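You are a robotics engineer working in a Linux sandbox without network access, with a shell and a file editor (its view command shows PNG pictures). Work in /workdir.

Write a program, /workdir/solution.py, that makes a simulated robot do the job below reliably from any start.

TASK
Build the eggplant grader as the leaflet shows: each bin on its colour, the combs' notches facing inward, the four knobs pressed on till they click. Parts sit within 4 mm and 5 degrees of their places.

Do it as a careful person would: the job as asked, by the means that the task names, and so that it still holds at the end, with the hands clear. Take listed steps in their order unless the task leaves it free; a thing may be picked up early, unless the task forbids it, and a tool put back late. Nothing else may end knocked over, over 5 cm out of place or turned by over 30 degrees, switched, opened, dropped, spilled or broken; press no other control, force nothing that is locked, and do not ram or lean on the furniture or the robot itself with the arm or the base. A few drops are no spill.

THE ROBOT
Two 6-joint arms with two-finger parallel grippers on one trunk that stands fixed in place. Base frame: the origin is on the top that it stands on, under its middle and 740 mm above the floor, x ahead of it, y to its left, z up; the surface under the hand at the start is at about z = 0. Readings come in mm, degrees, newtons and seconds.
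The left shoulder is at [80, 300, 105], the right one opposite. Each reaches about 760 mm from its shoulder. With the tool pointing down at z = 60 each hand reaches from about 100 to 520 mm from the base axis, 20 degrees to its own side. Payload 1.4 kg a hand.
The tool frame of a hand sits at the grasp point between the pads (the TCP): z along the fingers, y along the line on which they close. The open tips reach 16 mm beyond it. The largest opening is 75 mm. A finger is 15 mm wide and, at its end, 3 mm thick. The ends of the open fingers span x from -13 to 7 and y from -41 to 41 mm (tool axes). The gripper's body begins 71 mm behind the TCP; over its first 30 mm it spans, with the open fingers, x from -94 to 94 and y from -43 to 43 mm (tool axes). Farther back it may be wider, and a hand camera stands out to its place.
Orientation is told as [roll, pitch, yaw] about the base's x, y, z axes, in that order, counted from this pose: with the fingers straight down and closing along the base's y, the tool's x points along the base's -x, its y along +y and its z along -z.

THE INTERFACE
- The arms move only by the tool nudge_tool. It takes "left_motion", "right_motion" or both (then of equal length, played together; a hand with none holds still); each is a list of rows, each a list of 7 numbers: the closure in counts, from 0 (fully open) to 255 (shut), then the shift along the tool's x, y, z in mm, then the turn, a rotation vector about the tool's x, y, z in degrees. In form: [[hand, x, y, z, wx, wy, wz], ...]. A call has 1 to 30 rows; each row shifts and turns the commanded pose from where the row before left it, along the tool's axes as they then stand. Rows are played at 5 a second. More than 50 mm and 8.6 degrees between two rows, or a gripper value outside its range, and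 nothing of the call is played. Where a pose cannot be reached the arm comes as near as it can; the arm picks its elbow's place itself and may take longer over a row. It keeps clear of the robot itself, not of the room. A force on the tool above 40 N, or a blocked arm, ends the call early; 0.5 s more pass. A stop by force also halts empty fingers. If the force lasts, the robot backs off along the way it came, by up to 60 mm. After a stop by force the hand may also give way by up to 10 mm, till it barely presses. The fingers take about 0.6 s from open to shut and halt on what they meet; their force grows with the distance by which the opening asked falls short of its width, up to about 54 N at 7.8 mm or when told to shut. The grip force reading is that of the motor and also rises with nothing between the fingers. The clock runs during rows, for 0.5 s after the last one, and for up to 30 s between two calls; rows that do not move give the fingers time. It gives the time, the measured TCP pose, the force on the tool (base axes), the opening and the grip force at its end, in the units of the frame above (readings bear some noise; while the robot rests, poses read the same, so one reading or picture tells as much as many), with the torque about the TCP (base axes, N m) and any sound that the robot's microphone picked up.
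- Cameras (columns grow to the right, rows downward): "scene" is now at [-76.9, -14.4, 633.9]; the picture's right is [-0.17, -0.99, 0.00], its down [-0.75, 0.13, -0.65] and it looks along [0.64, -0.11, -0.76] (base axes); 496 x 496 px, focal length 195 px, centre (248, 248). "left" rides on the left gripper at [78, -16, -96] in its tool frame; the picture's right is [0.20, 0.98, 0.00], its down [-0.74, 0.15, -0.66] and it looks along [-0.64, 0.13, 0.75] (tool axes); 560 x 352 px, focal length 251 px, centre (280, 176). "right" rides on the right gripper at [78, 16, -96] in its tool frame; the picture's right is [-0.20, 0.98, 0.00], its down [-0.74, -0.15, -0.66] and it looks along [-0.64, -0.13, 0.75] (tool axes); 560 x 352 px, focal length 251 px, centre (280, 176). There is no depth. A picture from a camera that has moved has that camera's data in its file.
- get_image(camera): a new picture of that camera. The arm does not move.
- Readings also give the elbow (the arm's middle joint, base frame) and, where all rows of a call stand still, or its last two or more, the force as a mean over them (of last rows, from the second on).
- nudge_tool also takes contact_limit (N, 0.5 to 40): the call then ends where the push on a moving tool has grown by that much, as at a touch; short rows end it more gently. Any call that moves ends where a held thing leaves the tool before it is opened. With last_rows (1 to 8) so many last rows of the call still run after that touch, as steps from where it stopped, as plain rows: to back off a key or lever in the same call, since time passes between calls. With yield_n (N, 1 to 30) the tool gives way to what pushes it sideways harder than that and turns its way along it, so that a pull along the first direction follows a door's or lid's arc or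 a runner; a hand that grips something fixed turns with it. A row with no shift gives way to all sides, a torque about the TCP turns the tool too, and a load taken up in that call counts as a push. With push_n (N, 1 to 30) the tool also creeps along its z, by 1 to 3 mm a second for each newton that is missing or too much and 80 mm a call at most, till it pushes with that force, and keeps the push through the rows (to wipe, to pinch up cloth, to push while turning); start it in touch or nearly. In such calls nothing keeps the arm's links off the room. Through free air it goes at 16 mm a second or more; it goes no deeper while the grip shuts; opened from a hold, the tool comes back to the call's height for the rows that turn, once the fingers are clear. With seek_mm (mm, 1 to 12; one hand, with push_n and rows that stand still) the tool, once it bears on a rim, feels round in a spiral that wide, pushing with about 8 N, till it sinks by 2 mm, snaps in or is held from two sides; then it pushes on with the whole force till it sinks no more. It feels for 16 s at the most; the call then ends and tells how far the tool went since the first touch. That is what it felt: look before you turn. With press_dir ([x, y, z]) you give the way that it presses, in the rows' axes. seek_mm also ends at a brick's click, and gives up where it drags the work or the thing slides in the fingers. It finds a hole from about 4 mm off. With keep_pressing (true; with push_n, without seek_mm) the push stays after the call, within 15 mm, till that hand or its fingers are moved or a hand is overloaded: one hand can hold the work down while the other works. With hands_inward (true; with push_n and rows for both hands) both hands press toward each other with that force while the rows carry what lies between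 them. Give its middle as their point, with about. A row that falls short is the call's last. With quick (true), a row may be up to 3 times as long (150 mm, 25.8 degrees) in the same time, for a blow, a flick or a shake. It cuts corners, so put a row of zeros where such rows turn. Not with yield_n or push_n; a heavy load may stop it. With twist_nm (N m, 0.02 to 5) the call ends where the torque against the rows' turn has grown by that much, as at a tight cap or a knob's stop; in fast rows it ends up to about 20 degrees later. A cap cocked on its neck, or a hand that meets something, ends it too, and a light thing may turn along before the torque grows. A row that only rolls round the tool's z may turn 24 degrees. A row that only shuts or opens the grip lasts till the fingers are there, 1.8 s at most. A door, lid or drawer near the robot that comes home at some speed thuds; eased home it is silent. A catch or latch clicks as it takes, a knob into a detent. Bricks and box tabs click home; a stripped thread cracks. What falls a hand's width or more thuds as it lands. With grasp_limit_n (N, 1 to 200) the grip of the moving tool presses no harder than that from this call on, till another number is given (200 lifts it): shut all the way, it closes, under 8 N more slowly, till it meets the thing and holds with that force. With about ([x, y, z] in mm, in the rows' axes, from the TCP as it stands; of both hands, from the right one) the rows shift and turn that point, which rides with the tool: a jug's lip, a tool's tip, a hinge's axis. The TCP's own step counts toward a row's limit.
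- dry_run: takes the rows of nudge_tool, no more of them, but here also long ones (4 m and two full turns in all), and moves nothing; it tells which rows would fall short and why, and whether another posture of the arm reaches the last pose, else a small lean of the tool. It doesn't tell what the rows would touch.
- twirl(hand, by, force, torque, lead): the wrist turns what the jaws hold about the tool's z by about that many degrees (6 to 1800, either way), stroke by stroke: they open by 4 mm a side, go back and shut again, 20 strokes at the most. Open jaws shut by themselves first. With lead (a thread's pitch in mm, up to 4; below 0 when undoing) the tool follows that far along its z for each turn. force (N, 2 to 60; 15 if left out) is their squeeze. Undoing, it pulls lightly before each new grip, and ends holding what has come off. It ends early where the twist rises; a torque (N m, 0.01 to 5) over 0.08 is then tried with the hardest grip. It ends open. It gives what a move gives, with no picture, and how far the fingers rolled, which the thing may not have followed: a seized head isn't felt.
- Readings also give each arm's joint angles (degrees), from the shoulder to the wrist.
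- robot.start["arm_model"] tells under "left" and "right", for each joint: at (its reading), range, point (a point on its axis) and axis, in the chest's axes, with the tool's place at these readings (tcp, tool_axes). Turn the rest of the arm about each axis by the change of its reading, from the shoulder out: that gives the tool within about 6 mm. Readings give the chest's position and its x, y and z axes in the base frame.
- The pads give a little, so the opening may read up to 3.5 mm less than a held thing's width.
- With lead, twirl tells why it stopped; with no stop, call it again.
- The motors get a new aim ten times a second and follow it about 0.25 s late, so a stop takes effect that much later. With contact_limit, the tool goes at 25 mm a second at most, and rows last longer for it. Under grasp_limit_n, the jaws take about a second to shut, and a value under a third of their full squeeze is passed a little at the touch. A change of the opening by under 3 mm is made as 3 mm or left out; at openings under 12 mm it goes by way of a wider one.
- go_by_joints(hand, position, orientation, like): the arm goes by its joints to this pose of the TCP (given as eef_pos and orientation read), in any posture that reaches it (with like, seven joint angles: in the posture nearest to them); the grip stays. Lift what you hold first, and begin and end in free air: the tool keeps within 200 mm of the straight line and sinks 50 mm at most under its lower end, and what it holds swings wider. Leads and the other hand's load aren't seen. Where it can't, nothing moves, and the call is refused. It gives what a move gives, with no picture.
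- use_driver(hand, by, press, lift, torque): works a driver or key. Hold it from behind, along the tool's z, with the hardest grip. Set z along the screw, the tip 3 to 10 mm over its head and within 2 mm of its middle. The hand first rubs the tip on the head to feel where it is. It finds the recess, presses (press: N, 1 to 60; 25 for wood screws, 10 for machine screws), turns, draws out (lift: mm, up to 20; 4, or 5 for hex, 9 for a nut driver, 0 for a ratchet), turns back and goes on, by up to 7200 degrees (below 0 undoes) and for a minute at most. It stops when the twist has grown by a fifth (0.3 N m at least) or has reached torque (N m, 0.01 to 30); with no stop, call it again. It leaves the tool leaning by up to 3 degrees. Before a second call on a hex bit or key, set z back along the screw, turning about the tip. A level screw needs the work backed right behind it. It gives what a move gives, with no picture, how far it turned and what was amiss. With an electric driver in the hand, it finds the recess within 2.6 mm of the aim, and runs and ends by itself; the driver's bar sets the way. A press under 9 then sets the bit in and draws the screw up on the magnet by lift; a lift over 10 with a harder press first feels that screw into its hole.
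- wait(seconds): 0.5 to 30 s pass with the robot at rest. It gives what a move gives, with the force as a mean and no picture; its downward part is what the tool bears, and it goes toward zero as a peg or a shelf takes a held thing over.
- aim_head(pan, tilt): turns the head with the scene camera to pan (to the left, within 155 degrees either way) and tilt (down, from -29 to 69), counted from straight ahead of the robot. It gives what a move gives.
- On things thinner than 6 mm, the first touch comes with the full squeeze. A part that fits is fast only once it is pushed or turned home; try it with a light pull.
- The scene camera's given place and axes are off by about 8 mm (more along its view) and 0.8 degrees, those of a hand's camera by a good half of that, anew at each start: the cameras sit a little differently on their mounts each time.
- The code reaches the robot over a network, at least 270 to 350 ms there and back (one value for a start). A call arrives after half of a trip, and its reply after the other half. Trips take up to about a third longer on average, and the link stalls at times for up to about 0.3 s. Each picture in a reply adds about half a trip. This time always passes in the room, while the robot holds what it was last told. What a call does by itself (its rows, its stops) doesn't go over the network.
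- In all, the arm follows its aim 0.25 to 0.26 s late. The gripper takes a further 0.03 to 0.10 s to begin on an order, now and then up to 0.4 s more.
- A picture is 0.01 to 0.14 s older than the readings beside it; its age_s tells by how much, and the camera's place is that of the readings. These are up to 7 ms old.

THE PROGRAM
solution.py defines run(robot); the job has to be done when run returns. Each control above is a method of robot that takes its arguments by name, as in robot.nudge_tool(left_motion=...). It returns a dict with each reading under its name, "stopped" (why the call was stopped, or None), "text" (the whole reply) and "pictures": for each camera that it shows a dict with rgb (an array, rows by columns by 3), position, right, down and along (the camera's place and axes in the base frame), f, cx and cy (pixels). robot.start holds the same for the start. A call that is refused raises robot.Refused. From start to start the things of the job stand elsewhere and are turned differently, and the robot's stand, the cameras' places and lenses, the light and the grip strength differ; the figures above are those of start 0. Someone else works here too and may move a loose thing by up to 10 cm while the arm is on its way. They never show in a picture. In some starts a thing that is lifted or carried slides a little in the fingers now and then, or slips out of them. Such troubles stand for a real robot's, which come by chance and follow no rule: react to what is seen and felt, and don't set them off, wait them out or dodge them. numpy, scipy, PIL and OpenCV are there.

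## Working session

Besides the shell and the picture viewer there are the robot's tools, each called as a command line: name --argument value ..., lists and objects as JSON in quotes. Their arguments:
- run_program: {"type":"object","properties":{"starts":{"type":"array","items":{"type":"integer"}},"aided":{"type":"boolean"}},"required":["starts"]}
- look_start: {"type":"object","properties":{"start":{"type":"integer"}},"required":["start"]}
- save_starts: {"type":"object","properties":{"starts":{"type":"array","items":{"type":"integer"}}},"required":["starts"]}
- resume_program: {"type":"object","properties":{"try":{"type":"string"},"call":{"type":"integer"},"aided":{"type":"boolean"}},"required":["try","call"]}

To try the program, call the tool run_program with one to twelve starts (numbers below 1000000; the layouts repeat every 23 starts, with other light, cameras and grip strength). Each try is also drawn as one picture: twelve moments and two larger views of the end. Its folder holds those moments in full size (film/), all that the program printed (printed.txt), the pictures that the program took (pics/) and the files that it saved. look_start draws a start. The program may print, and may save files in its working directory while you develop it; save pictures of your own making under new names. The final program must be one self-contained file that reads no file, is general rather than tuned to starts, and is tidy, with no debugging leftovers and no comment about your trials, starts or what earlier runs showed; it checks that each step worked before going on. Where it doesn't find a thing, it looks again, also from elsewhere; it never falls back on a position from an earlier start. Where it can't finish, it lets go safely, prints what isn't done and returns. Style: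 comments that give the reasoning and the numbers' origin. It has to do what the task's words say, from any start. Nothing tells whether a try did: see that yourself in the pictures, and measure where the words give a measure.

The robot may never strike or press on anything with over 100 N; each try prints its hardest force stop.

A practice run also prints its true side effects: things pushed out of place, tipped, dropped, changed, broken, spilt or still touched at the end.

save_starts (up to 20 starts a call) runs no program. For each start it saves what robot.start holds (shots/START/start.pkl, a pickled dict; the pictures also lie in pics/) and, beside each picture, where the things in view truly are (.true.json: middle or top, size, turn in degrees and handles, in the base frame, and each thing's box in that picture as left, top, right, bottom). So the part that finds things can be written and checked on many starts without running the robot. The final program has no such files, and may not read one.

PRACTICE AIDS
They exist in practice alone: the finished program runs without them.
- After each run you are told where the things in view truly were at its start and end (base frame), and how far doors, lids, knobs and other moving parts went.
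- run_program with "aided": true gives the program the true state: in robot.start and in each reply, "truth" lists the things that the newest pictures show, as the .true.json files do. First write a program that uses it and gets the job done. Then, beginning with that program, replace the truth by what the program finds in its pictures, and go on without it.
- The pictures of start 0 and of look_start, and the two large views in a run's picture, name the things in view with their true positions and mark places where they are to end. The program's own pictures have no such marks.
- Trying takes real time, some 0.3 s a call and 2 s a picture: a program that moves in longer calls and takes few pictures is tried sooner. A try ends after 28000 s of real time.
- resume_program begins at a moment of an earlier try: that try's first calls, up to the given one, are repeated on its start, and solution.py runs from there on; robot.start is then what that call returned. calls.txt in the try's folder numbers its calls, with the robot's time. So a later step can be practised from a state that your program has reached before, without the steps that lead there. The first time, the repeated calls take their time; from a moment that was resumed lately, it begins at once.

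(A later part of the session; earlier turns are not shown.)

```bash
cd /workdir && cat dev/p0*.py dev/p10*.py dev/p20*.py dev/p25*.py 2>/dev/null
```

```text
import re
from collections import namedtuple
from contextlib import contextmanager, suppress
from functools import lru_cache, partial
from itertools import cycle

import numpy as np
import cv2
from scipy.linalg import block_diag
from scipy.ndimage import gaussian_filter1d
from scipy.optimize import linear_sum_assignment
from scipy.sparse.csgraph import dijkstra
from scipy.spatial import ConvexHull
from scipy.spatial.distance import cdist
from scipy.spatial.transform import Rotation

# ---------------------------------------------------------------------------
# Poses (4 x 4 matrices, mm) and the arms' kinematics
# ---------------------------------------------------------------------------

DOWN = np.diag([-1.0, 1.0, -1.0])      # the tool's axes at orientation [0, 0, 0]
UP = np.array([0.0, 0.0, 1.0])
HANDS = ("left", "right")


def rot(axis, degrees):
    """Rotation matrix about "x", "y", "z" or a unit vector."""
    if isinstance(axis, str):
        axis = np.eye(3)["xyz".index(axis)]
    return turn(np.asarray(axis, float) * degrees)


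def pose(p=(0, 0, 0), R=None):
    T = np.eye(4)
    T[:3, 3] = p
    if R is not None:
        T[:3, :3] = R
    return T


def flat(x, y, yaw, z=0.0):
    """Pose of a thing that stands level."""
    return pose((x, y, z), rot("z", yaw))


def inv(T):
    return pose(-T[:3, :3].T @ T[:3, 3], T[:3, :3].T)


def apply(T, points):
    return np.asarray(points, float) @ T[:3, :3].T + T[:3, 3]


def shifted(T, d):
    """T moved by d along the axes of the frame that T is given in."""
    return pose(T[:3, 3] + d, T[:3, :3])


def rotvec(R):
    """Rotation vector in degrees."""
    if np.trace(R) < 2.9:
        return np.degrees(Rotation.from_matrix(R).as_rotvec())
    v = np.array([R[2, 1] - R[1, 2], R[0, 2] - R[2, 0], R[1, 0] - R[0, 1]]) / 2      # far quicker
    return np.degrees(v * (1 + v @ v / 6 + 0.075 * (v @ v) ** 2))


def turn(v):
    """Rotation matrix of a rotation vector in degrees."""
    return cv2.Rodrigues(np.radians(np.array(v, float)))[0]


def twist(v):
    """Pose from a shift (mm) and a rotation vector (degrees)."""
    return pose(v[:3], turn(v[3:6]))


def untwist(T):
    return np.r_[T[:3, 3], rotvec(T[:3, :3])]


def gap(A, B):
    """Distance (mm) and angle (degrees) between two poses."""
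    return np.linalg.norm(A[:3, 3] - B[:3, 3]), np.linalg.norm(rotvec(A[:3, :3].T @ B[:3, :3]))


def blend(A, B, s):
    """The pose a share s of the straight way from A to B."""
    R = A[:3, :3] @ turn(s * rotvec(A[:3, :3].T @ B[:3, :3]))
    return pose(A[:3, 3] + s * (B[:3, 3] - A[:3, 3]), R)


def yaw_of(T):
    return np.degrees(np.arctan2(T[1, 0], T[0, 0]))


def wrap(a, period=360.0):
    return (a + period / 2) % period - period / 2


def unit(v):
    return v / np.maximum(np.linalg.norm(v, axis=-1, keepdims=True), 1e-12)


def tool_pose(p, yaw=0.0, lean=0.0, roll=0.0):
    """Tool at p whose fingers lean forward by lean, forward being the direction yaw."""
    return pose(p, rot("z", yaw) @ rot("y", -lean) @ rot("x", roll) @ DOWN)


# Link lengths and ranges from robot.start["arm_model"].  Joint angles are kept as the right arm
# reads them; the left arm reads joints 1, 5 and 6 mirrored.
ARM_AXIS = {"left": np.array([60.0, 300.0, 0.0]), "right": np.array([60.0, -300.0, 0.0])}
SHOULDER = (20.0, 105.0)               # out from the arm's upright axis, and height
UPPER_ARM = 264.0
FOREARM = np.hypot(245.0, 60.0)
FOREARM_KINK = np.degrees(np.arctan2(60.0, 245.0))
WRIST_DROP = 74.0                      # joint 4 to where joints 5 and 6 cross
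WRIST_TO_TCP = np.array([44.0, 0.0, 166.3])
Q_LOW = np.array([-140.0, -88.0, 2.0, -88.0, 2.0, -118.0])
Q_HIGH = np.array([140.0, 118.0, 175.0, 88.0, 178.0, 118.0])


def read_joints(reading, hand):
    q = np.array(reading[hand + "_joint angles"], float)[[0, 1, 3, 4, 5, 6]]
    if hand == "left":
        q = q * [-1, 1, 1, 1, -1, -1] + [0, 0, 0, 0, 180, 0]
    return q


def _turns(axis, degrees):
    """Rotation matrices about a coordinate axis (0, 1, 2) for an array of angles."""
    a = np.radians(np.asarray(degrees, float))
    R = np.zeros(a.shape + (3, 3))
    i, j = (axis + 1) % 3, (axis + 2) % 3
    R[..., axis, axis] = 1
    R[..., i, i] = R[..., j, j] = np.cos(a)
    R[..., j, i] = np.sin(a)
    R[..., i, j] = -np.sin(a)
    return R


def chain(hand, q):
    """Tool pose, a point on each joint's axis and each axis, for joint angles (..., 6)."""
    q = np.asarray(q, float)
    R1 = _turns(2, q[..., 0])
    R2 = R1 @ _turns(1, q[..., 1])
    R3 = R2 @ _turns(1, q[..., 2] - 90)
    R4 = R3 @ _turns(1, q[..., 3] - 90)
    R5 = R4 @ _turns(0, 90 - q[..., 4])
    R6 = R5 @ _turns(2, -q[..., 5]) @ DOWN
    foot = ARM_AXIS[hand] + 0 * R1[..., 0]
    shoulder = foot + R1 @ np.array([SHOULDER[0], 0, SHOULDER[1]])
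    elbow = shoulder + R2[..., 2] * UPPER_ARM
    wrist = elbow + R3 @ np.array([245.0, 0, 60.0])
    cross = wrist - R4[..., 2] * WRIST_DROP
    T = np.zeros(q.shape[:-1] + (4, 4))
    T[..., :3, :3] = R6
    T[..., :3, 3] = cross + R6 @ WRIST_TO_TCP
    T[..., 3, 3] = 1
    points = np.stack([foot, shoulder, elbow, wrist, cross, cross], -2)
    axes = np.stack([R1[..., 2], R1[..., 1], R1[..., 1], R1[..., 1], -R4[..., 0], -R5[..., 2]], -2)
    return T, points, axes


def fk(hand, q):
    return chain(hand, q)[0]


def ik(hand, T):
    """Joint angles (elbow up) for tool poses (..., 4, 4); NaN where the arm is too short."""
    R = T[..., :3, :3]
    cross = T[..., :3, 3] - R @ WRIST_TO_TCP - ARM_AXIS[hand]
    q1 = np.degrees(np.arctan2(cross[..., 1], cross[..., 0]))
    M = _turns(2, -q1) @ R @ DOWN      # = Ry(pitch) Rx(90 - q5) Rz(-q6)
    q5 = 90 + np.degrees(np.arcsin(np.clip(M[..., 1, 2], -1, 1)))
    pitch = np.arctan2(M[..., 0, 2], M[..., 2, 2])
    q6 = -np.degrees(np.arctan2(M[..., 1, 0], M[..., 1, 1]))
    out = np.hypot(cross[..., 0], cross[..., 1]) + WRIST_DROP * np.sin(pitch) - SHOULDER[0]
    up = cross[..., 2] + WRIST_DROP * np.cos(pitch) - SHOULDER[1]
    span = np.hypot(out, up)
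    with np.errstate(invalid="ignore"):
        bend = np.arccos((span ** 2 - UPPER_ARM ** 2 - FOREARM ** 2) / (2 * UPPER_ARM * FOREARM))
    q2 = np.degrees(np.arctan2(out, up)
                    - np.arctan2(FOREARM * np.sin(bend), UPPER_ARM + FOREARM * np.cos(bend)))
    q3 = np.degrees(bend) + FOREARM_KINK
    q4 = 180 + np.degrees(pitch) - q2 - q3
    return np.stack([q1, q2, q3, q4, q5, q6], -1)


def joint_room(q):
    """Degrees left to the nearest joint stop, or to a stretched elbow; -99 if out of reach."""
    low = np.maximum(Q_LOW, [-140, -50, FOREARM_KINK + 14, -88, 20, -118])
    high = np.minimum(Q_HIGH, [140, 100, 165, 88, 160, 118])
    return np.nan_to_num(np.minimum(q - low, high - q).min(-1), nan=-99.0)


def read_pose(reading, hand):
    R = Rotation.from_euler("xyz", reading[hand + "_orientation"], degrees=True).as_matrix()
    return pose(reading[hand + "_eef_pos"], R @ DOWN)


# ---------------------------------------------------------------------------
# Shapes: convex solids that hide and collide, and edges to find in pictures
# ---------------------------------------------------------------------------

MAX_PLANES = 12
PAINTS = ("table", "wood", "yellow", "orange", "red", "blue", "green", "white", "black",
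          "steel", "brown", "robot")
PAINT = {name: i for i, name in enumerate(PAINTS)}
LOOK_ALIKE = {"steel": "white", "brown": "black", "robot": "black"}
TONE = np.array([PAINT[LOOK_ALIKE.get(name, name)] for name in PAINTS])


def hull_planes(corners):
    """Outward planes (n, d; n.x + d <= 0 inside) of a convex solid."""
    planes = ConvexHull(corners).equations
    same = np.abs(planes[:, None] - planes[None]).max(-1) < 1e-5
    return planes[~np.tril(same, -1).any(1)]


def box_corners(x, y, z):
    return np.array([(a, b, c) for a in x for b in y for c in z], float)


def ring(centre, radius, count=10):
    """Points of a level circle."""
    a = np.arange(count) * 2 * np.pi / count
    return np.asarray(centre, float) + radius * np.c_[np.cos(a), np.sin(a), 0 * a]


BALL_CORNERS = np.concatenate([ring((0, 0, np.sin(a)), np.cos(a)) for a in np.radians([-70, -35, 0, 35, 70])])


def dotted(points, spacing):
    """Points along a polyline, no farther apart than spacing."""
    points = np.asarray(points, float)
    pieces = [np.linspace(a, b, int(np.linalg.norm(b - a) / spacing) + 1, endpoint=False)
              for a, b in zip(points, points[1:])]
    return np.concatenate(pieces + [points[-1:]])


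class Shape:
    """A rigid part in its own axes."""

    def __init__(self):
        self.corners = []
        self.planes = np.zeros((0, MAX_PLANES, 4))
        self.paints = []
        self.low, self.high = np.full(3, np.inf), np.full(3, -np.inf)
        self.edges = []          # (from, to)
        self.rims = []           # tops of thin walls, whose far edge stands out: (from, to, wall outward)
        self.rounds = []         # cylinders, whose outline depends on the view: (from, to, radius)
        self.marks = []          # what to search for: (paint, heights above, point on it, point beside it)

    def solid(self, corners, paint):
        corners = np.asarray(corners, float)
        planes = hull_planes(corners)
        self.corners.append(corners)
        self.planes = np.concatenate([self.planes, planes[None, np.arange(MAX_PLANES) % len(planes)]])
        self.paints.append(PAINT[paint])
        self.low, self.high = np.minimum(self.low, corners.min(0)), np.maximum(self.high, corners.max(0))

    def line(self, points, closed=False):
        points = np.asarray(points, float)
        for i in range(len(points) - (not closed)):
            self.edges.append((points[i], points[(i + 1) % len(points)]))

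    def rectangle(self, x, y, z):
        self.line([(x[0], y[0], z), (x[1], y[0], z), (x[1], y[1], z), (x[0], y[1], z)], closed=True)

    def uprights(self, x, y, z):
        for a in x:
            for b in y:
                self.line([(a, b, z[0]), (a, b, z[1])])

    def box(self, x, y, z, paint):
        self.solid(box_corners(x, y, z), paint)

    def block(self, x, y, z, paint):
        """A box with its upper and upright edges."""
        self.box(x, y, z, paint)
        self.rectangle(x, y, z[1])
        self.uprights(x, y, z)

    def post(self, x, y, z, radius, paint):
        """Upright cylinder."""
        self.solid(np.r_[ring((x, y, z[0]), radius), ring((x, y, z[1]), radius)], paint)
        self.rounds.append((np.array([x, y, z[0]], float), np.array([x, y, z[1]], float), radius))

    def mark(self, x, y, heights, paint, margin, count):
        """Mark a rectangle that is long in y by pairs of points, margin inside and outside its sides."""
        inset = min(margin, (x[1] - x[0]) / 2)
        for side in (0, 1):
            out = 2 * side - 1
            for b in np.linspace(y[0], y[1], 2 * count + 1)[1::2]:
                self.marks.append((paint, heights, (x[side] - out * inset, b, 0), (x[side] + out * margin, b, 0)))
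            for a in np.linspace(x[0] + inset, x[1] - inset, count // 2 + 2)[1:-1]:
                self.marks.append((paint, heights, (a, y[side] - out * margin, 0), (a, y[side] + out * margin, 0)))

    def hull(self):
        return box_corners(*zip(self.low, self.high))

    def outline(self, eye, up):
        """All edges as seen from eye, as an array (n, 2, 3); eye and up are in the shape's axes."""
        edges = list(self.edges)
        for a, b, wall in np.array(self.rims, float):
            edges.append(np.array([a, b]) - wall * (np.dot(eye - a, wall) > 0))
        for a, b, radius in self.rounds:
            axis = unit(b - a)
            to_eye = eye - a - axis * np.dot(eye - a, axis)
            c = min(radius / max(np.linalg.norm(to_eye), 1e-6), 1.0)
            to_eye = unit(to_eye)
            for side in (-1, 1):
                off = radius * (c * to_eye + side * np.sqrt(1 - c * c) * np.cross(axis, to_eye))
                if off @ up > -0.55 * radius:      # a rod's underside mirrors the table, so it has no outline
                    edges.append((a + off, b + off))
        return np.array(edges).reshape(-1, 2, 3)

    def distance(self, points, enough):
        """How far points are from the shape at least; beyond enough, just from its bounding box."""
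        far = np.linalg.norm(np.maximum(np.maximum(self.low - points, points - self.high), 0), axis=-1)
        near = far < enough
        if near.any():
            planes = self.planes.reshape(-1, 4).astype(np.float32)
            heights = points[near].astype(np.float32) @ planes[:, :3].T + planes[:, 3]
            exact = heights.reshape(len(heights), -1, MAX_PLANES).max(2).min(1)
            far[near] = np.where(far[near] > 0, np.maximum(far[near], exact), exact)
        return far


def cast(bodies, rays):
    """First hit of rays from the origin on bodies [(shape, pose)].

    Gives the ray parameter, the paint, the face's normal and the body's number (-1: none).
    """
    depth = np.full(len(rays), np.inf)
    paint = np.zeros(len(rays), int)
    normal = np.zeros((len(rays), 3))
    owner = np.full(len(rays), -1)
    directions = unit(rays)

    def aimed_at(corners, among):
        towards = unit(corners.mean(0))
        cone = (unit(corners) @ towards).min()
        return among[directions[among] @ towards >= cone] if cone > 0 else among

    for number, (shape, T) in enumerate(bodies):
        around = aimed_at(apply(T, shape.hull()), np.arange(len(rays)))
        for corners, planes, colour in zip(shape.corners, shape.planes, shape.paints) if len(around) else ():
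            near = aimed_at(apply(T, corners), around)
            if not len(near):
                continue
            n = planes[:, :3] @ T[:3, :3].T
            slope = n @ rays[near].T
            t = (n @ T[:3, 3] - planes[:, 3])[:, None] / np.where(np.abs(slope) < 1e-9, 1e-9, slope)
            entries = np.where(slope < 0, t, -np.inf)
            enter = entries.max(0)
            hit = (enter < np.where(slope >= 0, t, np.inf).min(0)) & (enter > 0) & (enter < depth[near])
            rows = near[hit]
            depth[rows], paint[rows], owner[rows] = enter[hit], colour, number
            normal[rows] = n[entries[:, hit].argmax(0)]
    return depth, paint, normal, owner


def behind_balls(points, balls):
    """Which points are hidden from the origin by balls (rows of x, y, z, radius)."""
    reach = np.linalg.norm(points, axis=1, keepdims=True)
    along = np.clip(points / reach @ balls[:, :3].T, 0, reach)
    apart = (balls[:, :3] ** 2).sum(1) - 2 * along * (points / reach @ balls[:, :3].T) + along ** 2
    return (apart < balls[:, 3] ** 2).any(1)


# ---------------------------------------------------------------------------
# The robot's body and the parts.  Sizes in mm, measured in close pictures.
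# ---------------------------------------------------------------------------

FULL_OPENING = 75.0
TIP = 16.0                   # the fingers end this far beyond the TCP
PINCH = 9.0                  # and hold best this far beyond it


@lru_cache(maxsize=200)
def gripper_shape(opening):
    """Two fins, straight on the camera's side (+x), and the body."""
    shape = Shape()
    for side in (-1, 1):
        def at(x, out, z):
            return np.array([x, side * (opening / 2 + out), z])

        tip_in, tip_out, tip_back = at(6.1, -0.3, 14.5), at(6.1, 2.6, 14.5), at(-5.4, -0.3, 14.5)
        knee_in, knee_out, knee_back = at(6.2, 1.25, -12.2), at(6.2, 7.3, -12.2), at(-32.2, 1.25, -12.2)
        root_in, root_out, root_back = at(6.4, 3.45, -50), at(6.4, 22.8, -50), at(-94, 3.45, -50)
        shape.solid([tip_in, tip_out, tip_back, knee_in, knee_out, knee_back], "robot")
        shape.solid([knee_in, knee_out, knee_back, root_in, root_out, root_back, at(-94, 3, -42)], "robot")
        shape.box((-94, 7), (root_in[1], root_out[1] + side), (-75, -50), "robot")
        shape.line([root_in, knee_in, tip_in, tip_out, knee_out, 0.1 * knee_out + 0.9 * root_out])
        shape.line([tip_in, tip_back, knee_back])
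    shape.box((-94, 12), (-45, 45), (-100, -60), "robot")
    return shape


@lru_cache(maxsize=200)
def hand_balls(hand, opening):
    """Balls (x, y, z, radius; tool axes) that cover the hand.  Points on the fingers come last."""
    side = 1 if hand == "right" else -1
    balls = [(88, 16 * side, -108, 27), (55, 12 * side, -112, 14), (30, 9 * side, -112, 14),
             (5, 6 * side, -112, 14), (-44, 0, -112, 36), (-44, 0, -148, 36), (-84, 0, -102, 22)]
    balls += [(x, y, -75, 26) for x in (-76, -44, -12) for y in (-24, 24)]
    balls += [(x, k * (opening / 2 + out), -60, 15) for x, out in ((-5, 12), (-40, 8), (-80, 2)) for k in (-1, 1)]
    # The fin's edges as (x, outward from the pad, z): closely dotted where it goes between parts
    lower = [(7, 7.5, -12), (6.5, 2.8, TIP), (-6, 2, TIP), (-32, 3, -12), (-15, 6, -12)]
    inner = [(7, 1, -12), (6.5, 0, TIP), (-6, 0, TIP), (-32, 1, -12)]
    upper = [(7, 12, -22), (7, 23, -50), (-40, 13, -42), (-94, 6, -40), (-60, 4, -28), (-40, 3, -18)]
    fin = np.r_[dotted(lower, 5), dotted(inner, 6), dotted(upper, 14)]
    for k in (-1, 1):
        balls += [(x, k * (opening / 2 + out), z, 0) for x, out, z in fin]
    return np.array(balls, float)


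LINK_BALLS = 18              # how many balls link_balls gives; the first 7 reach up to the elbow


def link_balls(points, axes):
    """Balls (..., n, 4) that cover an arm's links, from the foot outward, given its chain."""
    foot, shoulder, elbow, wrist, cross = np.moveaxis(points, -2, 0)[:5]
    bulge = np.cross(unit(wrist - elbow), axes[..., 2, :])      # the forearm is cranked to this side
    motor = -axes[..., 4, :]           # the motor of joint 5 stands out along its axis
    balls = [(foot + 35 * UP, 48), (foot + 100 * UP, 52)]
    balls += [(shoulder + s * (elbow - shoulder), r) for s, r in ((0.2, 38), (0.4, 36), (0.6, 38), (0.8, 44), (1, 52))]
    balls += [(elbow + s * (wrist - elbow) + h * bulge, r) for s, h, r in
              ((0.08, 45, 54), (0.25, 48, 50), (0.4, 38, 38), (0.55, 28, 36), (0.7, 19, 36), (0.85, 10, 40), (1, 0, 44))]
    balls += [((cross + wrist) / 2, 38), (cross, 38), (cross + 68 * motor, 42), ((cross + wrist) / 2 + 50 * motor, 38)]
    return np.stack([np.concatenate([p, np.full_like(p[..., :1], r)], -1) for p, r in balls], -2)


def stand_shape():
    """The head's pole, which leans back, and the plates that the arms stand on."""
    shape = Shape()
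    shape.box((-35, 65), (-50, 50), (0, 30), "robot")
    shape.solid(np.r_[box_corners((-20, 45), (-32, 32), [30]), box_corners((-200, -130), (-32, 32), [450])], "robot")
    for x, y, _ in ARM_AXIS.values():
        shape.box((x - 40, x + 40), (y - 104, y + 104), (0, 10), "robot")
    return shape


# The base's own axes: x from the yellow end to the blue end, y away from the labels.
# Every part has 1 mm of play to each side in its place.
BOARD = 12.0                 # top of the board
RIB_HEIGHT = 5.0             # of the ribs around the bins
RAIL_TOP = 32.0
CELLS = {"yellow": -91.05, "orange": -30.35, "red": 30.35, "blue": 91.05}
SLOT = 139.2                 # x of each comb's middle


def base_shape():
    shape = Shape()
    shape.block((-163, 163), (-114, 114), (0, BOARD), "wood")
    shape.rectangle((-163, 163), (-114, 114), 0)
    shape.mark((-163, 163), (-114, 114), (6,), "wood", 7, 4)
    for colour, x in CELLS.items():
        for half, y in ((24.1, (-68.3, 68.3)), (27.1, (-110.1, -86.1))):
            shape.box((x - half, x + half), y, (BOARD, BOARD + 0.2), colour)
            shape.rectangle((x - half, x + half), y, BOARD + 0.2)
        shape.mark((x - 24, x + 24), (-110, 68), (BOARD,), colour, 9, 2)
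    for x in (-60.7, 0, 60.7):
        shape.box((x - 1.5, x + 1.5), (-75.3, 75.3), (BOARD, BOARD + RIB_HEIGHT), "wood")
    for side in (-1, 1):
        shape.box((-122, 122), (side * 76.3, side * 82.3), (BOARD, BOARD + RIB_HEIGHT), "wood")
        x = side * SLOT
        for k in (-1, 1):
            shape.block((x + k * 9.3, x + k * 15.0), (-80, 80), (BOARD, RAIL_TOP), "wood")
            shape.block((x - 11.4, x + 11.4), (k * 105.3, k * 112), (BOARD, RAIL_TOP), "wood")
    return shape


BIN_HEIGHT = 40.0
BIN_RIM = (28.1, 75.4)       # half sizes at the rim and at the foot
BIN_FOOT = (25.5, 72.5)


def bin_shape(colour):
    shape = Shape()
    levels = [(*BIN_RIM, BIN_HEIGHT), (*BIN_FOOT, 0)]
    shape.box((-BIN_FOOT[0], BIN_FOOT[0]), (-BIN_FOOT[1], BIN_FOOT[1]), (0, 4), colour)
    for side in (-1, 1):
        walls = [(inward, end) for inward in (0, 1.3) for end in (-1, 1)]
        shape.solid([(side * (x - t), k * (y - 2), z) for x, y, z in levels for t, k in walls], colour)
        shape.solid([(k * (x - 2), side * (y - t), z) for x, y, z in levels for t, k in walls], colour)
        for x, y, z in levels:         # the corners are rounded
            wall = 1.3 * side * (z > 0)
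            shape.rims.append(((side * x, 6 - y, z), (side * x, y - 6, z), (wall, 0, 0)))
            shape.rims.append(((6 - x, side * y, z), (x - 6, side * y, z), (0, wall, 0)))
    shape.mark((-27, 27), (-74, 74), (4, 20, 36), colour, 7, 4)
    return shape


# A comb's own axes: y along it, x to the side on which its pockets are open.
COMB_TOP = {"green": 105.2, "white": 80.6}
POCKETS = {"green": (-46.1, -15.4, 15.4, 46.1), "white": (-76.0, -25.2, 25.2, 76.0)}
POCKET_DEPTH = 12.4
POCKET_BACK = -4.75
PIN = 94.4                   # y of the pins, and of the keeper bar's holes
PIN_LENGTH = 23.0


def comb_shape(colour):
    shape = Shape()
    top, floor = COMB_TOP[colour], COMB_TOP[colour] - POCKET_DEPTH
    shape.box((-8, 8), (-104, 104), (0, floor), colour)
    shape.box((-8, POCKET_BACK), (-104, 104), (floor, top), colour)
    shape.line([(8, -104, top), (-8, -104, top), (-8, 104, top), (8, 104, top)])
    shape.uprights((-8, 8), (-104, 104), (0, top))
    shape.rectangle((-8, 8), (-104, 104), 0)
    cuts = [-104] + [y + k * 6.5 for y in POCKETS[colour] for k in (-1, 1)] + [104]
    for a, b in zip(cuts[::2], cuts[1::2]):
        shape.box((POCKET_BACK, 8), (a, b), (floor, top), colour)
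        shape.line([(8, a, top), (8, b, top)])
    for a, b in zip(cuts[1::2], cuts[2::2]):
        shape.line([(8, a, top), (POCKET_BACK, a, top), (POCKET_BACK, b, top), (8, b, top),
                    (8, b, floor), (8, a, floor)], closed=True)
    for y in (-PIN, PIN):
        shape.post(0, y, (top, top + PIN_LENGTH), 2.7, "steel")
    # The white comb's sides can be as grey as the table; only its top stands out.
    shape.mark((-8, 8), (-104, 104), (top - 2,) if colour == "white" else (top - 40, top - 3), colour, 6, 4)
    if colour == "green":
        shape.marks += [(colour, (12, top - 3), (0, k * 96, 0), (0, k * 112, 0)) for k in (-1, 1, -1, 1)]
    return shape


HOLDER_FLOOR = 8.0


def holder_shape():
    shape = Shape()
    shape.block((-50, 50), (-90, 90), (0, HOLDER_FLOOR), "brown")
    for side in (-1, 1):
        for x in ((-46, -36.5), (-17.5, 17.5), (36.5, 46)):
            shape.box(x, (side * 62, side * 76), (HOLDER_FLOOR, 22), "brown")
    shape.mark((-50, 50), (-90, 90), (HOLDER_FLOOR,), "black", 6, 2)
    return shape


ROD_HALF = 143.0             # a rod lies along its own y
ROD_RADIUS = 5.0
RACK_SLOTS = (-46.2, -15.4, 15.4, 46.2)
RACK_HEIGHT = 18.0           # of the rods' axes


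def rod_shape():
    shape = Shape()
    ends = [ring((0, 0, y), ROD_RADIUS)[:, [0, 2, 1]] for y in (-ROD_HALF, ROD_HALF)]
    shape.solid(np.concatenate(ends), "steel")
    shape.rounds.append((np.array([0, -ROD_HALF, 0]), np.array([0, ROD_HALF, 0]), ROD_RADIUS))
    for end in ends:
        shape.line(end, closed=True)
    shape.mark((-5, 5), (-ROD_HALF, ROD_HALF), (0,), "steel", 7, 4)
    return shape


def rack_shape():
    shape = Shape()
    shape.block((-11, 11), (-84.4, 84.4), (0, 4.5), "brown")
    width, floor, top = (-61.3, 61.3), RACK_HEIGHT - ROD_RADIUS, 17.5
    cuts = np.sort(np.r_[width, np.add.outer(RACK_SLOTS, (-5.6, 5.6)).ravel()])
    for y in ((-98.2, -84.4), (84.4, 98.2)):
        shape.box(width, y, (0, floor), "brown")
        shape.rectangle(width, y, 0)
        shape.uprights(width, y, (0, top))
        shape.rectangle(width, y, top)
        for x in zip(cuts[::2], cuts[1::2]):
            shape.box(x, y, (floor, top), "brown")
    return shape


KEEPER_HEIGHT = 13.8


def keeper_shape():
    shape = Shape()
    shape.block((-8, 8), (-104, 104), (0, KEEPER_HEIGHT), "black")
    shape.rectangle((-8, 8), (-104, 104), 0)
    for y in (-PIN, PIN):              # a hole looks like a darker disc
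        shape.solid(np.r_[ring((0, y, KEEPER_HEIGHT), 3.55), ring((0, y, KEEPER_HEIGHT + 0.1), 3.55)], "robot")
        shape.line(ring((0, y, KEEPER_HEIGHT), 3.55), closed=True)
    shape.mark((-8, 8), (-104, 104), (4, 11), "black", 6, 4)
    return shape


KNOB_RADIUS = 9.35
KNOB_HEIGHT = 18.0
KNOB_SHOULDER = 15.8         # where its chamfer begins


def knob_shape():
    shape = Shape()
    shape.post(0, 0, (0, KNOB_SHOULDER), KNOB_RADIUS, "red")
    shape.solid(np.r_[ring((0, 0, KNOB_SHOULDER), KNOB_RADIUS), ring((0, 0, KNOB_HEIGHT), 7)], "red")
    for z in (0, KNOB_SHOULDER):
        shape.line(ring((0, 0, z), 1.02 * KNOB_RADIUS, 12), closed=True)
    shape.marks = [("red", (5, 13), 3 * p, 16 * p) for p in ring((0, 0, 0), 1, 8)]
    return shape


def leaflet_shape():
    """A sheet of 420 x 300 on a wedge of 60 degrees; the origin is the middle of its lower edge."""
    def at(y, up):
        return np.array([0.5 * up, y, 0.866 * up])

    shape = Shape()
    shape.solid([p for y in (-210, 210) for p in (at(y, 0), at(y, 300), (150, y, 0))], "white")
    shape.line([at(-210, 120), at(-210, 0), at(210, 0), at(210, 120)])
    pairs = [(at(y, 12), (-12, y, 0)) for y in np.linspace(-190, 190, 6)]
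    pairs += [(at(k * 196, up), at(k * 224, up)) for up in (12, 25) for k in (-1, 1)]
    # Its eight drawings tell it from the foot of a wall.
    pairs += [(at(y, up + 55), at(y, up)) for y in (-152, -50, 50, 152) for up in (55, 183)]
    shape.marks = [("white", (0,), *pair) for pair in pairs]
    return shape
```

```bash
cd /workdir && cat dev/p30*.py dev/p40*.py
```

```text
# ---------------------------------------------------------------------------
# Pictures: colours, edges, and fitting shapes to them
# ---------------------------------------------------------------------------

# A colour is told by log(R/G) and log(B/G) against the grey of the room.  Light and shade change
# how far out it lies there, but hardly its direction.
# paint: (direction in degrees, its spread, least and greatest distance from grey)
HUES = {"wood": (-60, 11, 0.22, 0.75), "yellow": (-82, 8, 0.65, 9), "orange": (-51, 9, 0.68, 9),
        "red": (-8, 15, 0.45, 9), "blue": (130, 22, 0.3, 9), "green": (-146, 20, 0.3, 9),
        "brown": (-50, 25, 0.1, 0.6)}
GREY_REACH = 0.2             # greys lie within this distance of the room's grey
POINT_NOISE = 0.5            # pixels: scatter of a point on an edge
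EDGE_NOISE = 0.2             # pixels: error that all points of an edge share
CREASE_NOISE = 0.6           # the same for an edge within one tone, which a chamfer or a glint shifts
MIRROR_NOISE = 0.4           # mm, on top of that for steel: near its outline it mirrors what lies behind it
UNSEEN_MARK = 0.2            # a hidden mark scores more than one that is seen to be missing


def ramp(x, low, high):
    return np.clip((x - low) / (high - low), 0.0, 1.0)


class Picture:
    """A picture with its camera."""

    def __init__(self, data):
        self.rgb = np.asarray(data["rgb"], np.float32)
        self.height, self.width = self.rgb.shape[:2]
        self.f = data["f"]
        self.centre = np.array([data["cx"], data["cy"]]) - 0.5      # pixel middles are at halves
        axes = np.array([data["right"], data["down"], data["along"]]).T
        self.camera = pose(data["position"], Rotation.from_matrix(axes).as_matrix())
        pixels = self.rgb[::3, ::3].reshape(-1, 3)
        level = pixels.max(1)
        greys = pixels[(np.ptp(pixels, axis=1) < 0.22 * level) & (level > 70) & (level < 235)]
        grey = np.median(greys if len(greys) > 200 else pixels, axis=0)
        self.balance = grey[1] / grey
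        self.grey = grey[1]

    def project(self, points):
        """Pixels of points given in the camera's axes."""
        return self.centre + self.f * points[..., :2] / np.maximum(points[..., 2:], 1e-3)

    def rays(self, pixels):
        pixels = np.asarray(pixels, float)
        return np.concatenate([(pixels - self.centre) / self.f, np.ones_like(pixels[..., :1])], -1)

    def silhouette(self, corners):
        """Polygon that a convex solid covers; corners behind the camera are drawn in front of it."""
        pixels = self.project(np.maximum(corners, [-np.inf, -np.inf, 8]))
        return cv2.convexHull(np.round(pixels).astype(np.int32))

    def inside(self, pixels, border=2):
        return ((pixels >= border) & (pixels <= [self.width - 1 - border, self.height - 1 - border])).all(-1)

    def colours(self, pixels):
        flat_pixels = pixels.reshape(len(pixels), -1, 2).astype(np.float32)
        values = cv2.remap(self.rgb, flat_pixels[..., 0], flat_pixels[..., 1], cv2.INTER_CUBIC,
                           borderMode=cv2.BORDER_REPLICATE)
        return np.maximum(values, 0).reshape(pixels.shape[:-1] + (3,))

    def like(self, paint, colours=None):
        """How well colours (default: all pixels) fit a paint, from 0 to 1."""
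        c = (self.rgb if colours is None else colours) * self.balance + 4.0
        a, b = np.log(c[..., 0] / c[..., 1]), np.log(c[..., 2] / c[..., 1])
        strength = np.hypot(a, b)
        if paint in HUES:
            hue, spread, least, most = HUES[paint]
            off = wrap(np.degrees(np.arctan2(b, a)) - hue) / spread
            return (np.exp(-0.5 * off ** 4) * ramp(strength, 0.7 * least, 1.1 * least)
                    * ramp(strength, 1.3 * most, 0.95 * most))
        fit = ramp(strength, 1.7 * GREY_REACH, 0.8 * GREY_REACH)
        light = c[..., 1] / self.grey
        if paint in ("black", "robot"):
            return fit * ramp(light, 0.95, 0.65)
        return fit * ramp(light, 0.25, 0.45)

    def standing_out(self, paint):
        """A map that is higher by about 1 on that paint than on the table beside it."""
        if paint in HUES:
            return self.like(paint)
        # Things are lighter or darker than the table by a factor of e ** 0.4 or more.
        light = np.log(self.rgb.mean(2) + 8) / 0.4
        colourful = np.max([self.like(hue) for hue in HUES if hue != "brown"], 0)
        return (-light if paint == "black" else light) - 1.5 * colourful


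class Outline:
    """The points on the edges of bodies that a camera should see."""

    SPACING = 5.0                # pixels between points along an edge

    def __init__(self, picture, bodies, wanted, balls):
        """bodies: [(shape, pose in the camera)], the last one upright; wanted: numbers; balls: what else hides."""
        self.picture = picture
        self._sample(bodies, wanted)
        self._keep(~behind_balls(self.points, balls))
        self._drop_hidden(bodies)
        _, edge, counts = np.unique(self.body * 1000 + self.edge, return_inverse=True, return_counts=True)
        self.fellows = counts[edge]
        # Shading shifts all points of an edge alike, so a long edge is worth less than their sum.
        self.faint = TONE[self.sides[0]] == TONE[self.sides[1]]
        mirror = (self.sides == PAINT["steel"]).any(0) * MIRROR_NOISE * picture.f / self.points[:, 2]
        self.variance = POINT_NOISE ** 2 + self.fellows * (np.where(self.faint, CREASE_NOISE, EDGE_NOISE) ** 2 + mirror ** 2)

    def _keep(self, rows):
        for name in ("body", "edge", "local", "points", "pixels", "across"):
            setattr(self, name, getattr(self, name)[rows])

    def _sample(self, bodies, wanted):
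        pic, columns = self.picture, []
        for number in wanted:
            shape, T = bodies[number]
            edges = shape.outline(inv(T)[:3, 3], bodies[-1][1][:3, 2] @ T[:3, :3])
            ends = apply(T, edges)
            # Steps that look equally long from where each edge is nearest
            nearest = np.maximum(ends[..., 2].min(1), 0.5 * ends[..., 2].mean(1)).clip(40)
            length = np.linalg.norm(ends[:, 1] - ends[:, 0], axis=1) * pic.f / nearest
            on_screen = np.linalg.norm(np.diff(pic.project(ends), axis=1)[:, 0], axis=1)
            counts = np.maximum(np.minimum(length, on_screen) / self.SPACING, 1).astype(int)
            edge = np.repeat(np.arange(len(edges)), counts)
            share = (np.arange(len(edge)) - np.repeat(np.cumsum(counts) - counts, counts) + 0.5) / counts[edge]
            step = edges[edge, 1] - edges[edge, 0]
            local = edges[edge, 0] + share[:, None] * step
            columns.append((np.full(len(edge), number), edge, local, apply(T, local),
                            apply(T, local + 0.1 * unit(step))))
        self.body, self.edge, self.local, self.points, ahead = map(np.concatenate, zip(*columns))
        self.pixels = pic.project(self.points)
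        along = unit(pic.project(ahead) - self.pixels)
        self.across = np.c_[-along[:, 1], along[:, 0]]
        self._keep((self.points[:, 2] > 20) & pic.inside(self.pixels, 4))

    def _drop_hidden(self, bodies):
        """Keep points in plain view where the paint, the face or the depth changes across the edge."""
        n = len(self.pixels)
        offsets = np.array([0.0, -1.2, 1.2, -4.0, 4.0])
        rays = self.picture.rays(self.pixels + offsets[:, None, None] * self.across)
        depth, paint, normal, owner = (v.reshape((5, n) + v.shape[1:]) for v in cast(bodies, rays.reshape(-1, 3)))
        z = self.points[:, 2]
        in_view = depth[0] > z - 1.5 - 0.004 * z
        # Something else in front and close by may lie a little off where it is believed to be.
        in_view &= ~((owner[1:] != self.body) & (depth[1:] < z - 15)).any(0)
        with np.errstate(invalid="ignore"):
            changes = ((paint[1] != paint[2]) | ((normal[1] * normal[2]).sum(1) < 0.85)
                       | (np.abs(depth[1] - depth[2]) > 25))
        rows = in_view & changes & ((owner[1] == self.body) | (owner[2] == self.body))
        self.sides, self.behind = paint[1:3, rows], (owner[1:3] != self.body)[:, rows]
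        self._keep(rows)

    def offsets(self, poses):
        """How far across its edge each point has moved with the bodies at these poses (pixels)."""
        T = np.asarray(poses)[self.body]
        points = np.einsum("nij,nj->ni", T[:, :3, :3], self.local) + T[:, :3, 3]
        return ((self.picture.project(points) - self.pixels) * self.across).sum(1)

    def information(self, rows, frame):
        """What those points tell about a common shift (mm) and turn (degrees) in frame's axes."""
        p, across = self.points[rows], self.across[rows]
        slope = np.c_[across, -(across * p[:, :2]).sum(1) / p[:, 2]] * self.picture.f / p[:, 2:]
        slope = slope @ frame[:3, :3]
        J = np.c_[slope, np.radians(np.cross(apply(inv(frame), p), slope))]
        return J.T @ (J / self.variance[rows, None])


class Matches(Outline):
    """Those points, each with the picture's edges that it may be."""

    CHOICES = 3

    def search(self, reach):
        """Find the steps in colour across each point, and rate them by the colours on both sides."""
        pic, n = self.picture, len(self.pixels)
        self.found = np.zeros((n, self.CHOICES))
        self.quality = np.zeros((n, self.CHOICES))
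        if n == 0:
            return
        s = np.arange(-reach - 4, reach + 4.01, 0.5)
        along = np.c_[self.across[:, 1], -self.across[:, 0]]
        grid = (self.pixels[:, None, None] + s[None, :, None, None] * self.across[:, None, None]
                + np.array([-1.6, -0.8, 0, 0.8, 1.6])[None, None, :, None] * along[:, None, None])
        profile = pic.colours(grid).mean(2)
        slope = np.linalg.norm(gaussian_filter1d(profile, 1.5, axis=1, order=1), axis=2) * 2
        smooth = gaussian_filter1d(profile, 1.2, axis=1)
        side = [np.roll(smooth, 4, 1), np.roll(smooth, -4, 1)]        # 2 px before and beyond
        fits = np.ones((2, 2) + slope.shape)                          # [paint's side, colour's side]
        for k in range(2):
            for number in np.unique(self.sides[k]):
                rows = self.sides[k] == number
                for j in range(2):
                    fits[k, j, rows] = pic.like(PAINTS[number], side[j][rows])
        # What is believed to be table may be any other thing in the room.
        floor = np.where(self.sides == PAINT["table"], 0.3, 0.05)[..., None]
        # Close beside a thing, what lies behind it is often too deep in its shade to show any colour.
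        shade = np.array([ramp(colours.max(2) / pic.grey, 0.42, 0.22) for colours in side])
        floor = np.maximum(floor, 0.7 * shade * self.behind[..., None])
        rating = np.maximum(fits[0, 0], floor[0]) * np.maximum(fits[1, 1], floor[1])
        vivid = np.isin(self.sides, [PAINT[p] for p in HUES if p != "brown"])
        differ = self.sides[0] != self.sides[1]
        for k in range(2):
            rows = differ & vivid[k]
            rating[rows] *= 1 - 0.9 * fits[k, 1 - k, rows]
        dark = np.isin(self.sides, [PAINT["black"], PAINT["robot"]])
        rising = np.sign(side[1].sum(2) - side[0].sum(2))
        rating[rising * (dark[0].astype(int) - dark[1])[:, None] < 0] *= 0.1
        contrast = slope / (smooth.mean(2) + 40)
        rating *= ramp(contrast, 0.012, 0.1)
        left, right = np.roll(slope, 1, 1), np.roll(slope, -1, 1)
        peak = (slope > left) & (slope >= right) & (np.abs(s) <= reach) & pic.inside(grid[:, :, 2])
        place = s + 0.25 * (right - left) / np.maximum(2 * slope - left - right, 1e-6)
        rating = np.where(peak, rating, 0)
        best = np.argsort(-rating, axis=1)[:, :self.CHOICES]
        self.quality = np.take_along_axis(rating, best, 1)
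        self.found = np.take_along_axis(np.where(peak, place, 0), best, 1)

    def assign(self, offsets, blur):
        """The likeliest offset of each point, and how sure it is that it has found its edge."""
        odds = self.quality * np.exp(-0.5 * ((self.found - offsets[:, None]) / blur[:, None]) ** 2)
        total = odds.sum(1)
        return (odds * self.found).sum(1) / np.maximum(total, 1e-12), total / (total + 0.08)


class Fit:
    """Parameters w, of unit spread about 0 beforehand, that lay bodies on the edges in a picture.

    place(w) gives the poses of all shapes in the camera; worth tells how much each of them counts.
    Each point first takes any edge within blur pixels, or its own uncertainty; then ever nearer ones.
    """

    FINAL_BLUR = 0.8

    def __init__(self, picture, shapes, worth, balls, place, w, blur):
        size = len(w)
        for count in range(4):
            matches = Matches(picture, list(zip(shapes, place(w))), np.nonzero(worth)[0], balls)
            variance = matches.variance / worth[matches.body]
            J = jacobian(lambda v: matches.offsets(place(v)), w)
            leeway = 1 + 2.5 * np.linalg.norm(J, axis=1)
            blur = min(blur, leeway.max(initial=1))
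            fine = blur < 1.5
            matches.search(int(2 * blur) + 2)
            for _ in range(4):
                now = matches.offsets(place(w))
                aim, sure = matches.assign(now, np.minimum(blur, leeway))
                weight = sure / np.maximum(variance, (0.6 * np.minimum(blur, leeway)) ** 2)
                H = J.T @ (J * weight[:, None]) + np.eye(size)
                w = w + np.linalg.solve(H, J.T @ (weight * (aim - now)) - w)
                blur = max(0.75 * blur, self.FINAL_BLUR)
            if fine and count:
                break
        self.w, self.cov, self.matches = w, np.linalg.inv(H), matches
        self.sure = matches.assign(matches.offsets(place(w)), np.ones(len(J)))[1]

    def support(self, bodies):
        """How many points of these bodies were in view, and what share of their edges was found.

        Short edges count nearly as much as long ones: only they show a slide along the long ones.
        """
        rows = np.isin(self.matches.body, bodies)
        weight = (self.matches.fellows ** -0.6 * np.where(self.matches.faint, 0.4, 1))[rows]
        return int(rows.sum()), float(weight @ self.sure[rows] / max(weight.sum(), 1e-9))


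def jacobian(function, x, step=1e-3):
    y = function(x)
    return np.array([(function(x + step * e) - y) / step for e in np.eye(len(x))]).T.reshape(len(y), len(x))


def search(picture, camera, marks, hidden, area, grain, period):
    """The likeliest level poses (score, x, y, yaw) of a thing with these marks, best first.

    The picture is laid on level planes at the marks' heights.  Where all heights of a mark show its
    paint, there is the thing's footprint, from whichever side it is seen.  hidden(paint, height)
    masks pixels that tell nothing; area is ((x from, to), (y from, to)); period is that of its yaw.
    """
    points = np.array([mark[2:] for mark in marks], float)[..., :2]
    radius = np.linalg.norm(points, axis=2).max()
    pad = int(radius / grain) + 2
    xs, ys = (np.arange(a - pad * grain, b + (pad + 1) * grain, grain) for a, b in area)
    plane = np.stack(np.meshgrid(xs, ys, 0.0, indexing="ij"), -1)[:, :, 0]
    standing_out = lru_cache(picture.standing_out)

    @lru_cache
    def footprint(paint, heights):
        values = np.where(hidden(paint, min(heights)), np.nan, standing_out(paint)).astype(np.float32)
        layers = []
        for z in heights:
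            seen = apply(inv(camera), plane + z * UP)
            pixels = np.where(seen[..., 2:] > 30, picture.project(seen), -9).astype(np.float32)
            layers.append(cv2.remap(values, pixels[..., 0], pixels[..., 1], cv2.INTER_LINEAR, borderValue=np.nan))
        return np.fmin.reduce(layers)

    maps = [[footprint(paint, tuple(round(p[2] + z) for z in heights)) for p in pair] for paint, heights, *pair in marks]
    size = len(xs) - 2 * pad, len(ys) - 2 * pad
    best, best_yaw = np.full(size, -1.0, np.float32), np.zeros(size)
    for yaw in np.linspace(0, period, int(np.radians(period) * radius / (1.4 * grain)) + 1, endpoint=False):
        steps = np.round(points @ rot("z", yaw)[:2, :2].T / grain).astype(int) + pad
        score = np.zeros(size, np.float32)
        for layers, pair in zip(maps, steps):
            on, beside = (layer[i:i + size[0], j:j + size[1]] for layer, (i, j) in zip(layers, pair))
            contrast = np.clip(on - beside, -0.3, 1)
            score += np.where(np.isnan(contrast), UNSEEN_MARK, contrast)
        best_yaw[score > best] = yaw
        best = np.maximum(best, score)
    best /= len(marks)
    peaks = []
    for _ in range(5):
        i, j = np.unravel_index(best.argmax(), size)
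        peaks.append((float(best[i, j]), xs[i + pad], ys[j + pad], best_yaw[i, j]))
        cv2.circle(best, (int(j), int(i)), int(14 / grain), -1.0, -1)
    return peaks


def best_guess(picture, marks, place, size, random):
    """Parameters w, of unit spread, for which the pose place(w) lays marks on their paint.

    Coarser than a Fit but not misled by the wrong edges: it draws ever closer around the best draws.
    """
    points = np.array([[point + np.mean(heights) * UP for point in pair] for _, heights, *pair in marks])
    paints = np.array([mark[0] for mark in marks])
    maps = {paint: cv2.GaussianBlur(picture.standing_out(paint).astype(np.float32), (0, 0), 2) for paint in set(paints)}

    def pixels(w):
        return picture.project(apply(place(w), points)).ravel()

    mean, width = np.zeros(size), 1.3 * np.eye(size)
    for _ in range(5):
        steps = random.normal(size=(1500, size)) @ width.T
        at = (pixels(mean) + steps @ jacobian(pixels, mean).T).reshape(len(steps), -1, 2, 2).astype(np.float32)
        score = -0.05 * ((mean + steps) ** 2).sum(1)
        for paint, values in maps.items():
            on, beside = (cv2.remap(values, *np.moveaxis(at[:, paints == paint, k], -1, 0), cv2.INTER_LINEAR,
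                                    borderValue=np.nan) for k in (0, 1))
            score += np.nan_to_num(np.clip(on - beside, -0.3, 1), nan=UNSEEN_MARK).sum(1)
        best = steps[np.argsort(-score)[:40]]
        mean, width = mean + best.mean(0), np.linalg.cholesky(np.cov(best.T) + 1e-3 * np.eye(size))
    return mean


# ---------------------------------------------------------------------------
# What is believed: one Kalman filter over the arms' errors and the things' poses
# ---------------------------------------------------------------------------

class Belief:
    """Mean x and covariance P.  Functions of x come with the entries that they use."""

    def __init__(self):
        self.x, self.P = np.zeros(0), np.zeros((0, 0))

    def add(self, spread):
        block = len(self.x) + np.arange(len(spread))
        self.x = np.r_[self.x, np.zeros(len(spread))]
        self.P = block_diag(self.P, np.diag(np.square(spread)))
        return block

    def loosen(self, block, spread):
        self.P[block, block] += np.square(spread)

    def fade(self, block, keep, spread):
        """Forget all but a share of what is known beyond the block's usual spread."""
        self.x[block] *= keep
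        self.P[block] *= keep
        self.P[:, block] *= keep
        self.loosen(block, np.sqrt(1 - keep ** 2) * np.asarray(spread))

    def slopes(self, function, used):
        def of_used(values):
            x = self.x.copy()
            x[used] = values
            return function(x)

        A = np.zeros((len(function(self.x)), len(self.x)))
        A[:, used] = jacobian(of_used, self.x[used])
        return A

    def covariance(self, function, used):
        A = self.slopes(function, used)
        return A @ self.P @ A.T

    def directions(self, function, used):
        """Columns D such that x + D w, with w of unit spread, covers all that function can tell."""
        A = self.slopes(function, used)
        values, vectors = np.linalg.eigh(A @ self.P @ A.T)
        return self.P @ A.T @ vectors[:, values > 1e-5] / np.sqrt(values[values > 1e-5])

    def take(self, D, w, cov):
        self.x = self.x + D @ w
        self.P = self.P - D @ (np.eye(len(w)) - cov) @ D.T

    def require(self, function, used):
        """Learn that function(x) is 0, give or take 1."""
        D = self.directions(function, used)
        w = np.zeros(D.shape[1])
        for _ in range(3):
            J = jacobian(lambda v: function(self.x + D @ v), w)
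            H = J.T @ J + np.eye(len(w))
            w = w - np.linalg.solve(H, J.T @ function(self.x + D @ w) + w)
        self.take(D, w, np.linalg.inv(H))


def spread(across, up, tilt, yaw):
    """Spreads of a pose (mm, degrees) for a parent whose z is up."""
    return np.array([across, across, up, tilt, tilt, yaw], float)


def difference(A, B):
    """Shift and turn from pose B to pose A, along the axes that both are given in."""
    return np.r_[A[:3, 3] - B[:3, 3], rotvec(A[:3, :3] @ B[:3, :3].T)]


class Thing:
    """Something whose pose is believed relative to its parent: a thing, a hand, or the table (None)."""

    def __init__(self, belief, name, shape, grain=4.0, period=180.0, proof=0.55):
        self.belief, self.name, self.shape = belief, name, shape
        self.grain, self.period = grain, period      # step of a search for it; its yaw's period
        self.proof = proof                           # the share of its edges that makes sure of it
        self.block = belief.add(np.zeros(6))
        self.parent = self.anchor = None
        self.last_place = None                       # on the table, under where it was when it was lost
        self.give = np.zeros(6)                      # how far it may move at a light touch
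        self.seen = False                            # whether the newest picture showed it there
        self.missed = False                          # whether a picture showed that it is not there
        self.confirmed = False                       # whether a hand's camera has shown it there
        self.viewpoints = []                         # from where it was seen lately, in its axes

    def found(self):
        return self.anchor is not None and (not isinstance(self.parent, Thing) or self.parent.found())

    def forget(self):
        if self.found():
            self.last_place = self.pose()[:3, 3] * [1, 1, 0]
        self.parent = self.anchor = None
        self.confirmed = self.missed = False

    def root(self):
        """What it lies on, or that lies on, down to the table."""
        return self.parent.root() if isinstance(self.parent, Thing) else self

    def relative(self, x=None):
        v = (self.belief.x if x is None else x)[self.block]
        return pose(self.anchor[:3, 3] + v[:3], turn(v[3:]) @ self.anchor[:3, :3])

    def pose(self, x=None):
        return self.parent.pose(x) @ self.relative(x) if self.parent else self.relative(x)

    def used(self):
        return np.r_[self.block, self.parent.used()] if self.parent else self.block

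    def put(self, parent, T, unsure):
        self.parent, self.anchor, self.viewpoints = parent, T, []
        self.belief.fade(self.block, 0.0, unsure)

    def attach(self, parent, turned=np.eye(4)):
        """Change the parent (and the own axes, for ones that look alike), keeping what is known."""
        def relative(x):
            return (inv(parent.pose(x)) if parent else np.eye(4)) @ self.pose(x) @ turned

        belief, anchor = self.belief, relative(self.belief.x)
        F = np.eye(len(belief.x))
        F[self.block] = belief.slopes(lambda x: difference(relative(x), anchor), uses(self, parent))
        belief.P = F @ belief.P @ F.T
        belief.x[self.block] = 0
        self.parent, self.anchor, self.viewpoints = parent, anchor, []

    def loosen(self, unsure):
        """It may have moved by that much along its parent's axes.  In a hand it turns about the pinch."""
        moves = np.diag(unsure).astype(float)
        if isinstance(self.parent, Arm):
            moves[3:, :3] = np.cross(np.radians(moves[3:, 3:]), self.relative()[:3, 3] - PINCH * UP)
        self.belief.P[np.ix_(self.block, self.block)] += moves.T @ moves

    def rests_at(self, place, play):
        """Learn that it has sunk into a place on its parent, where it has so many mm of play."""
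        def off(x):
            T = self.relative(x)
            return np.r_[(T - place)[:3, 3] / [play, play, 0.15], (T - place)[2, :2] / np.radians(0.1)]

        if self.relative()[:2, 1] @ place[:2, 1] < 0:          # one end looks like the other
            place = place @ flat(0, 0, 180)
        self.belief.require(off, self.block)


def uses(*owners):
    return np.unique(np.concatenate([owner.used() for owner in owners if owner]))


class Head:
    """The scene camera."""

    name = "scene"

    def __init__(self, belief, start):
        self.belief = belief
        self.picture = Picture(start["pictures"]["scene"])
        self.mount = belief.add([6, 6, 9, 0.8, 0.8, 0.8])          # as the interface tells
        self.play = belief.add(np.zeros(6))
        self.trunk = belief.add([6, 6, 0, 0, 0, 2.5])              # the arms' frame is a little off the head's

    def note_picture(self, picture):
        self.picture = picture

    def camera(self, x=None):
        x = self.belief.x if x is None else x
        return twist(x[self.trunk]) @ self.picture.camera @ twist(x[self.mount] + x[self.play])

    def used(self):
        return np.r_[self.mount, self.play, self.trunk]

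    def shake(self, share=1.0):
        self.belief.fade(self.play, 0.0, share * np.array([1, 1, 1, 0.2, 0.2, 0.2]))
```

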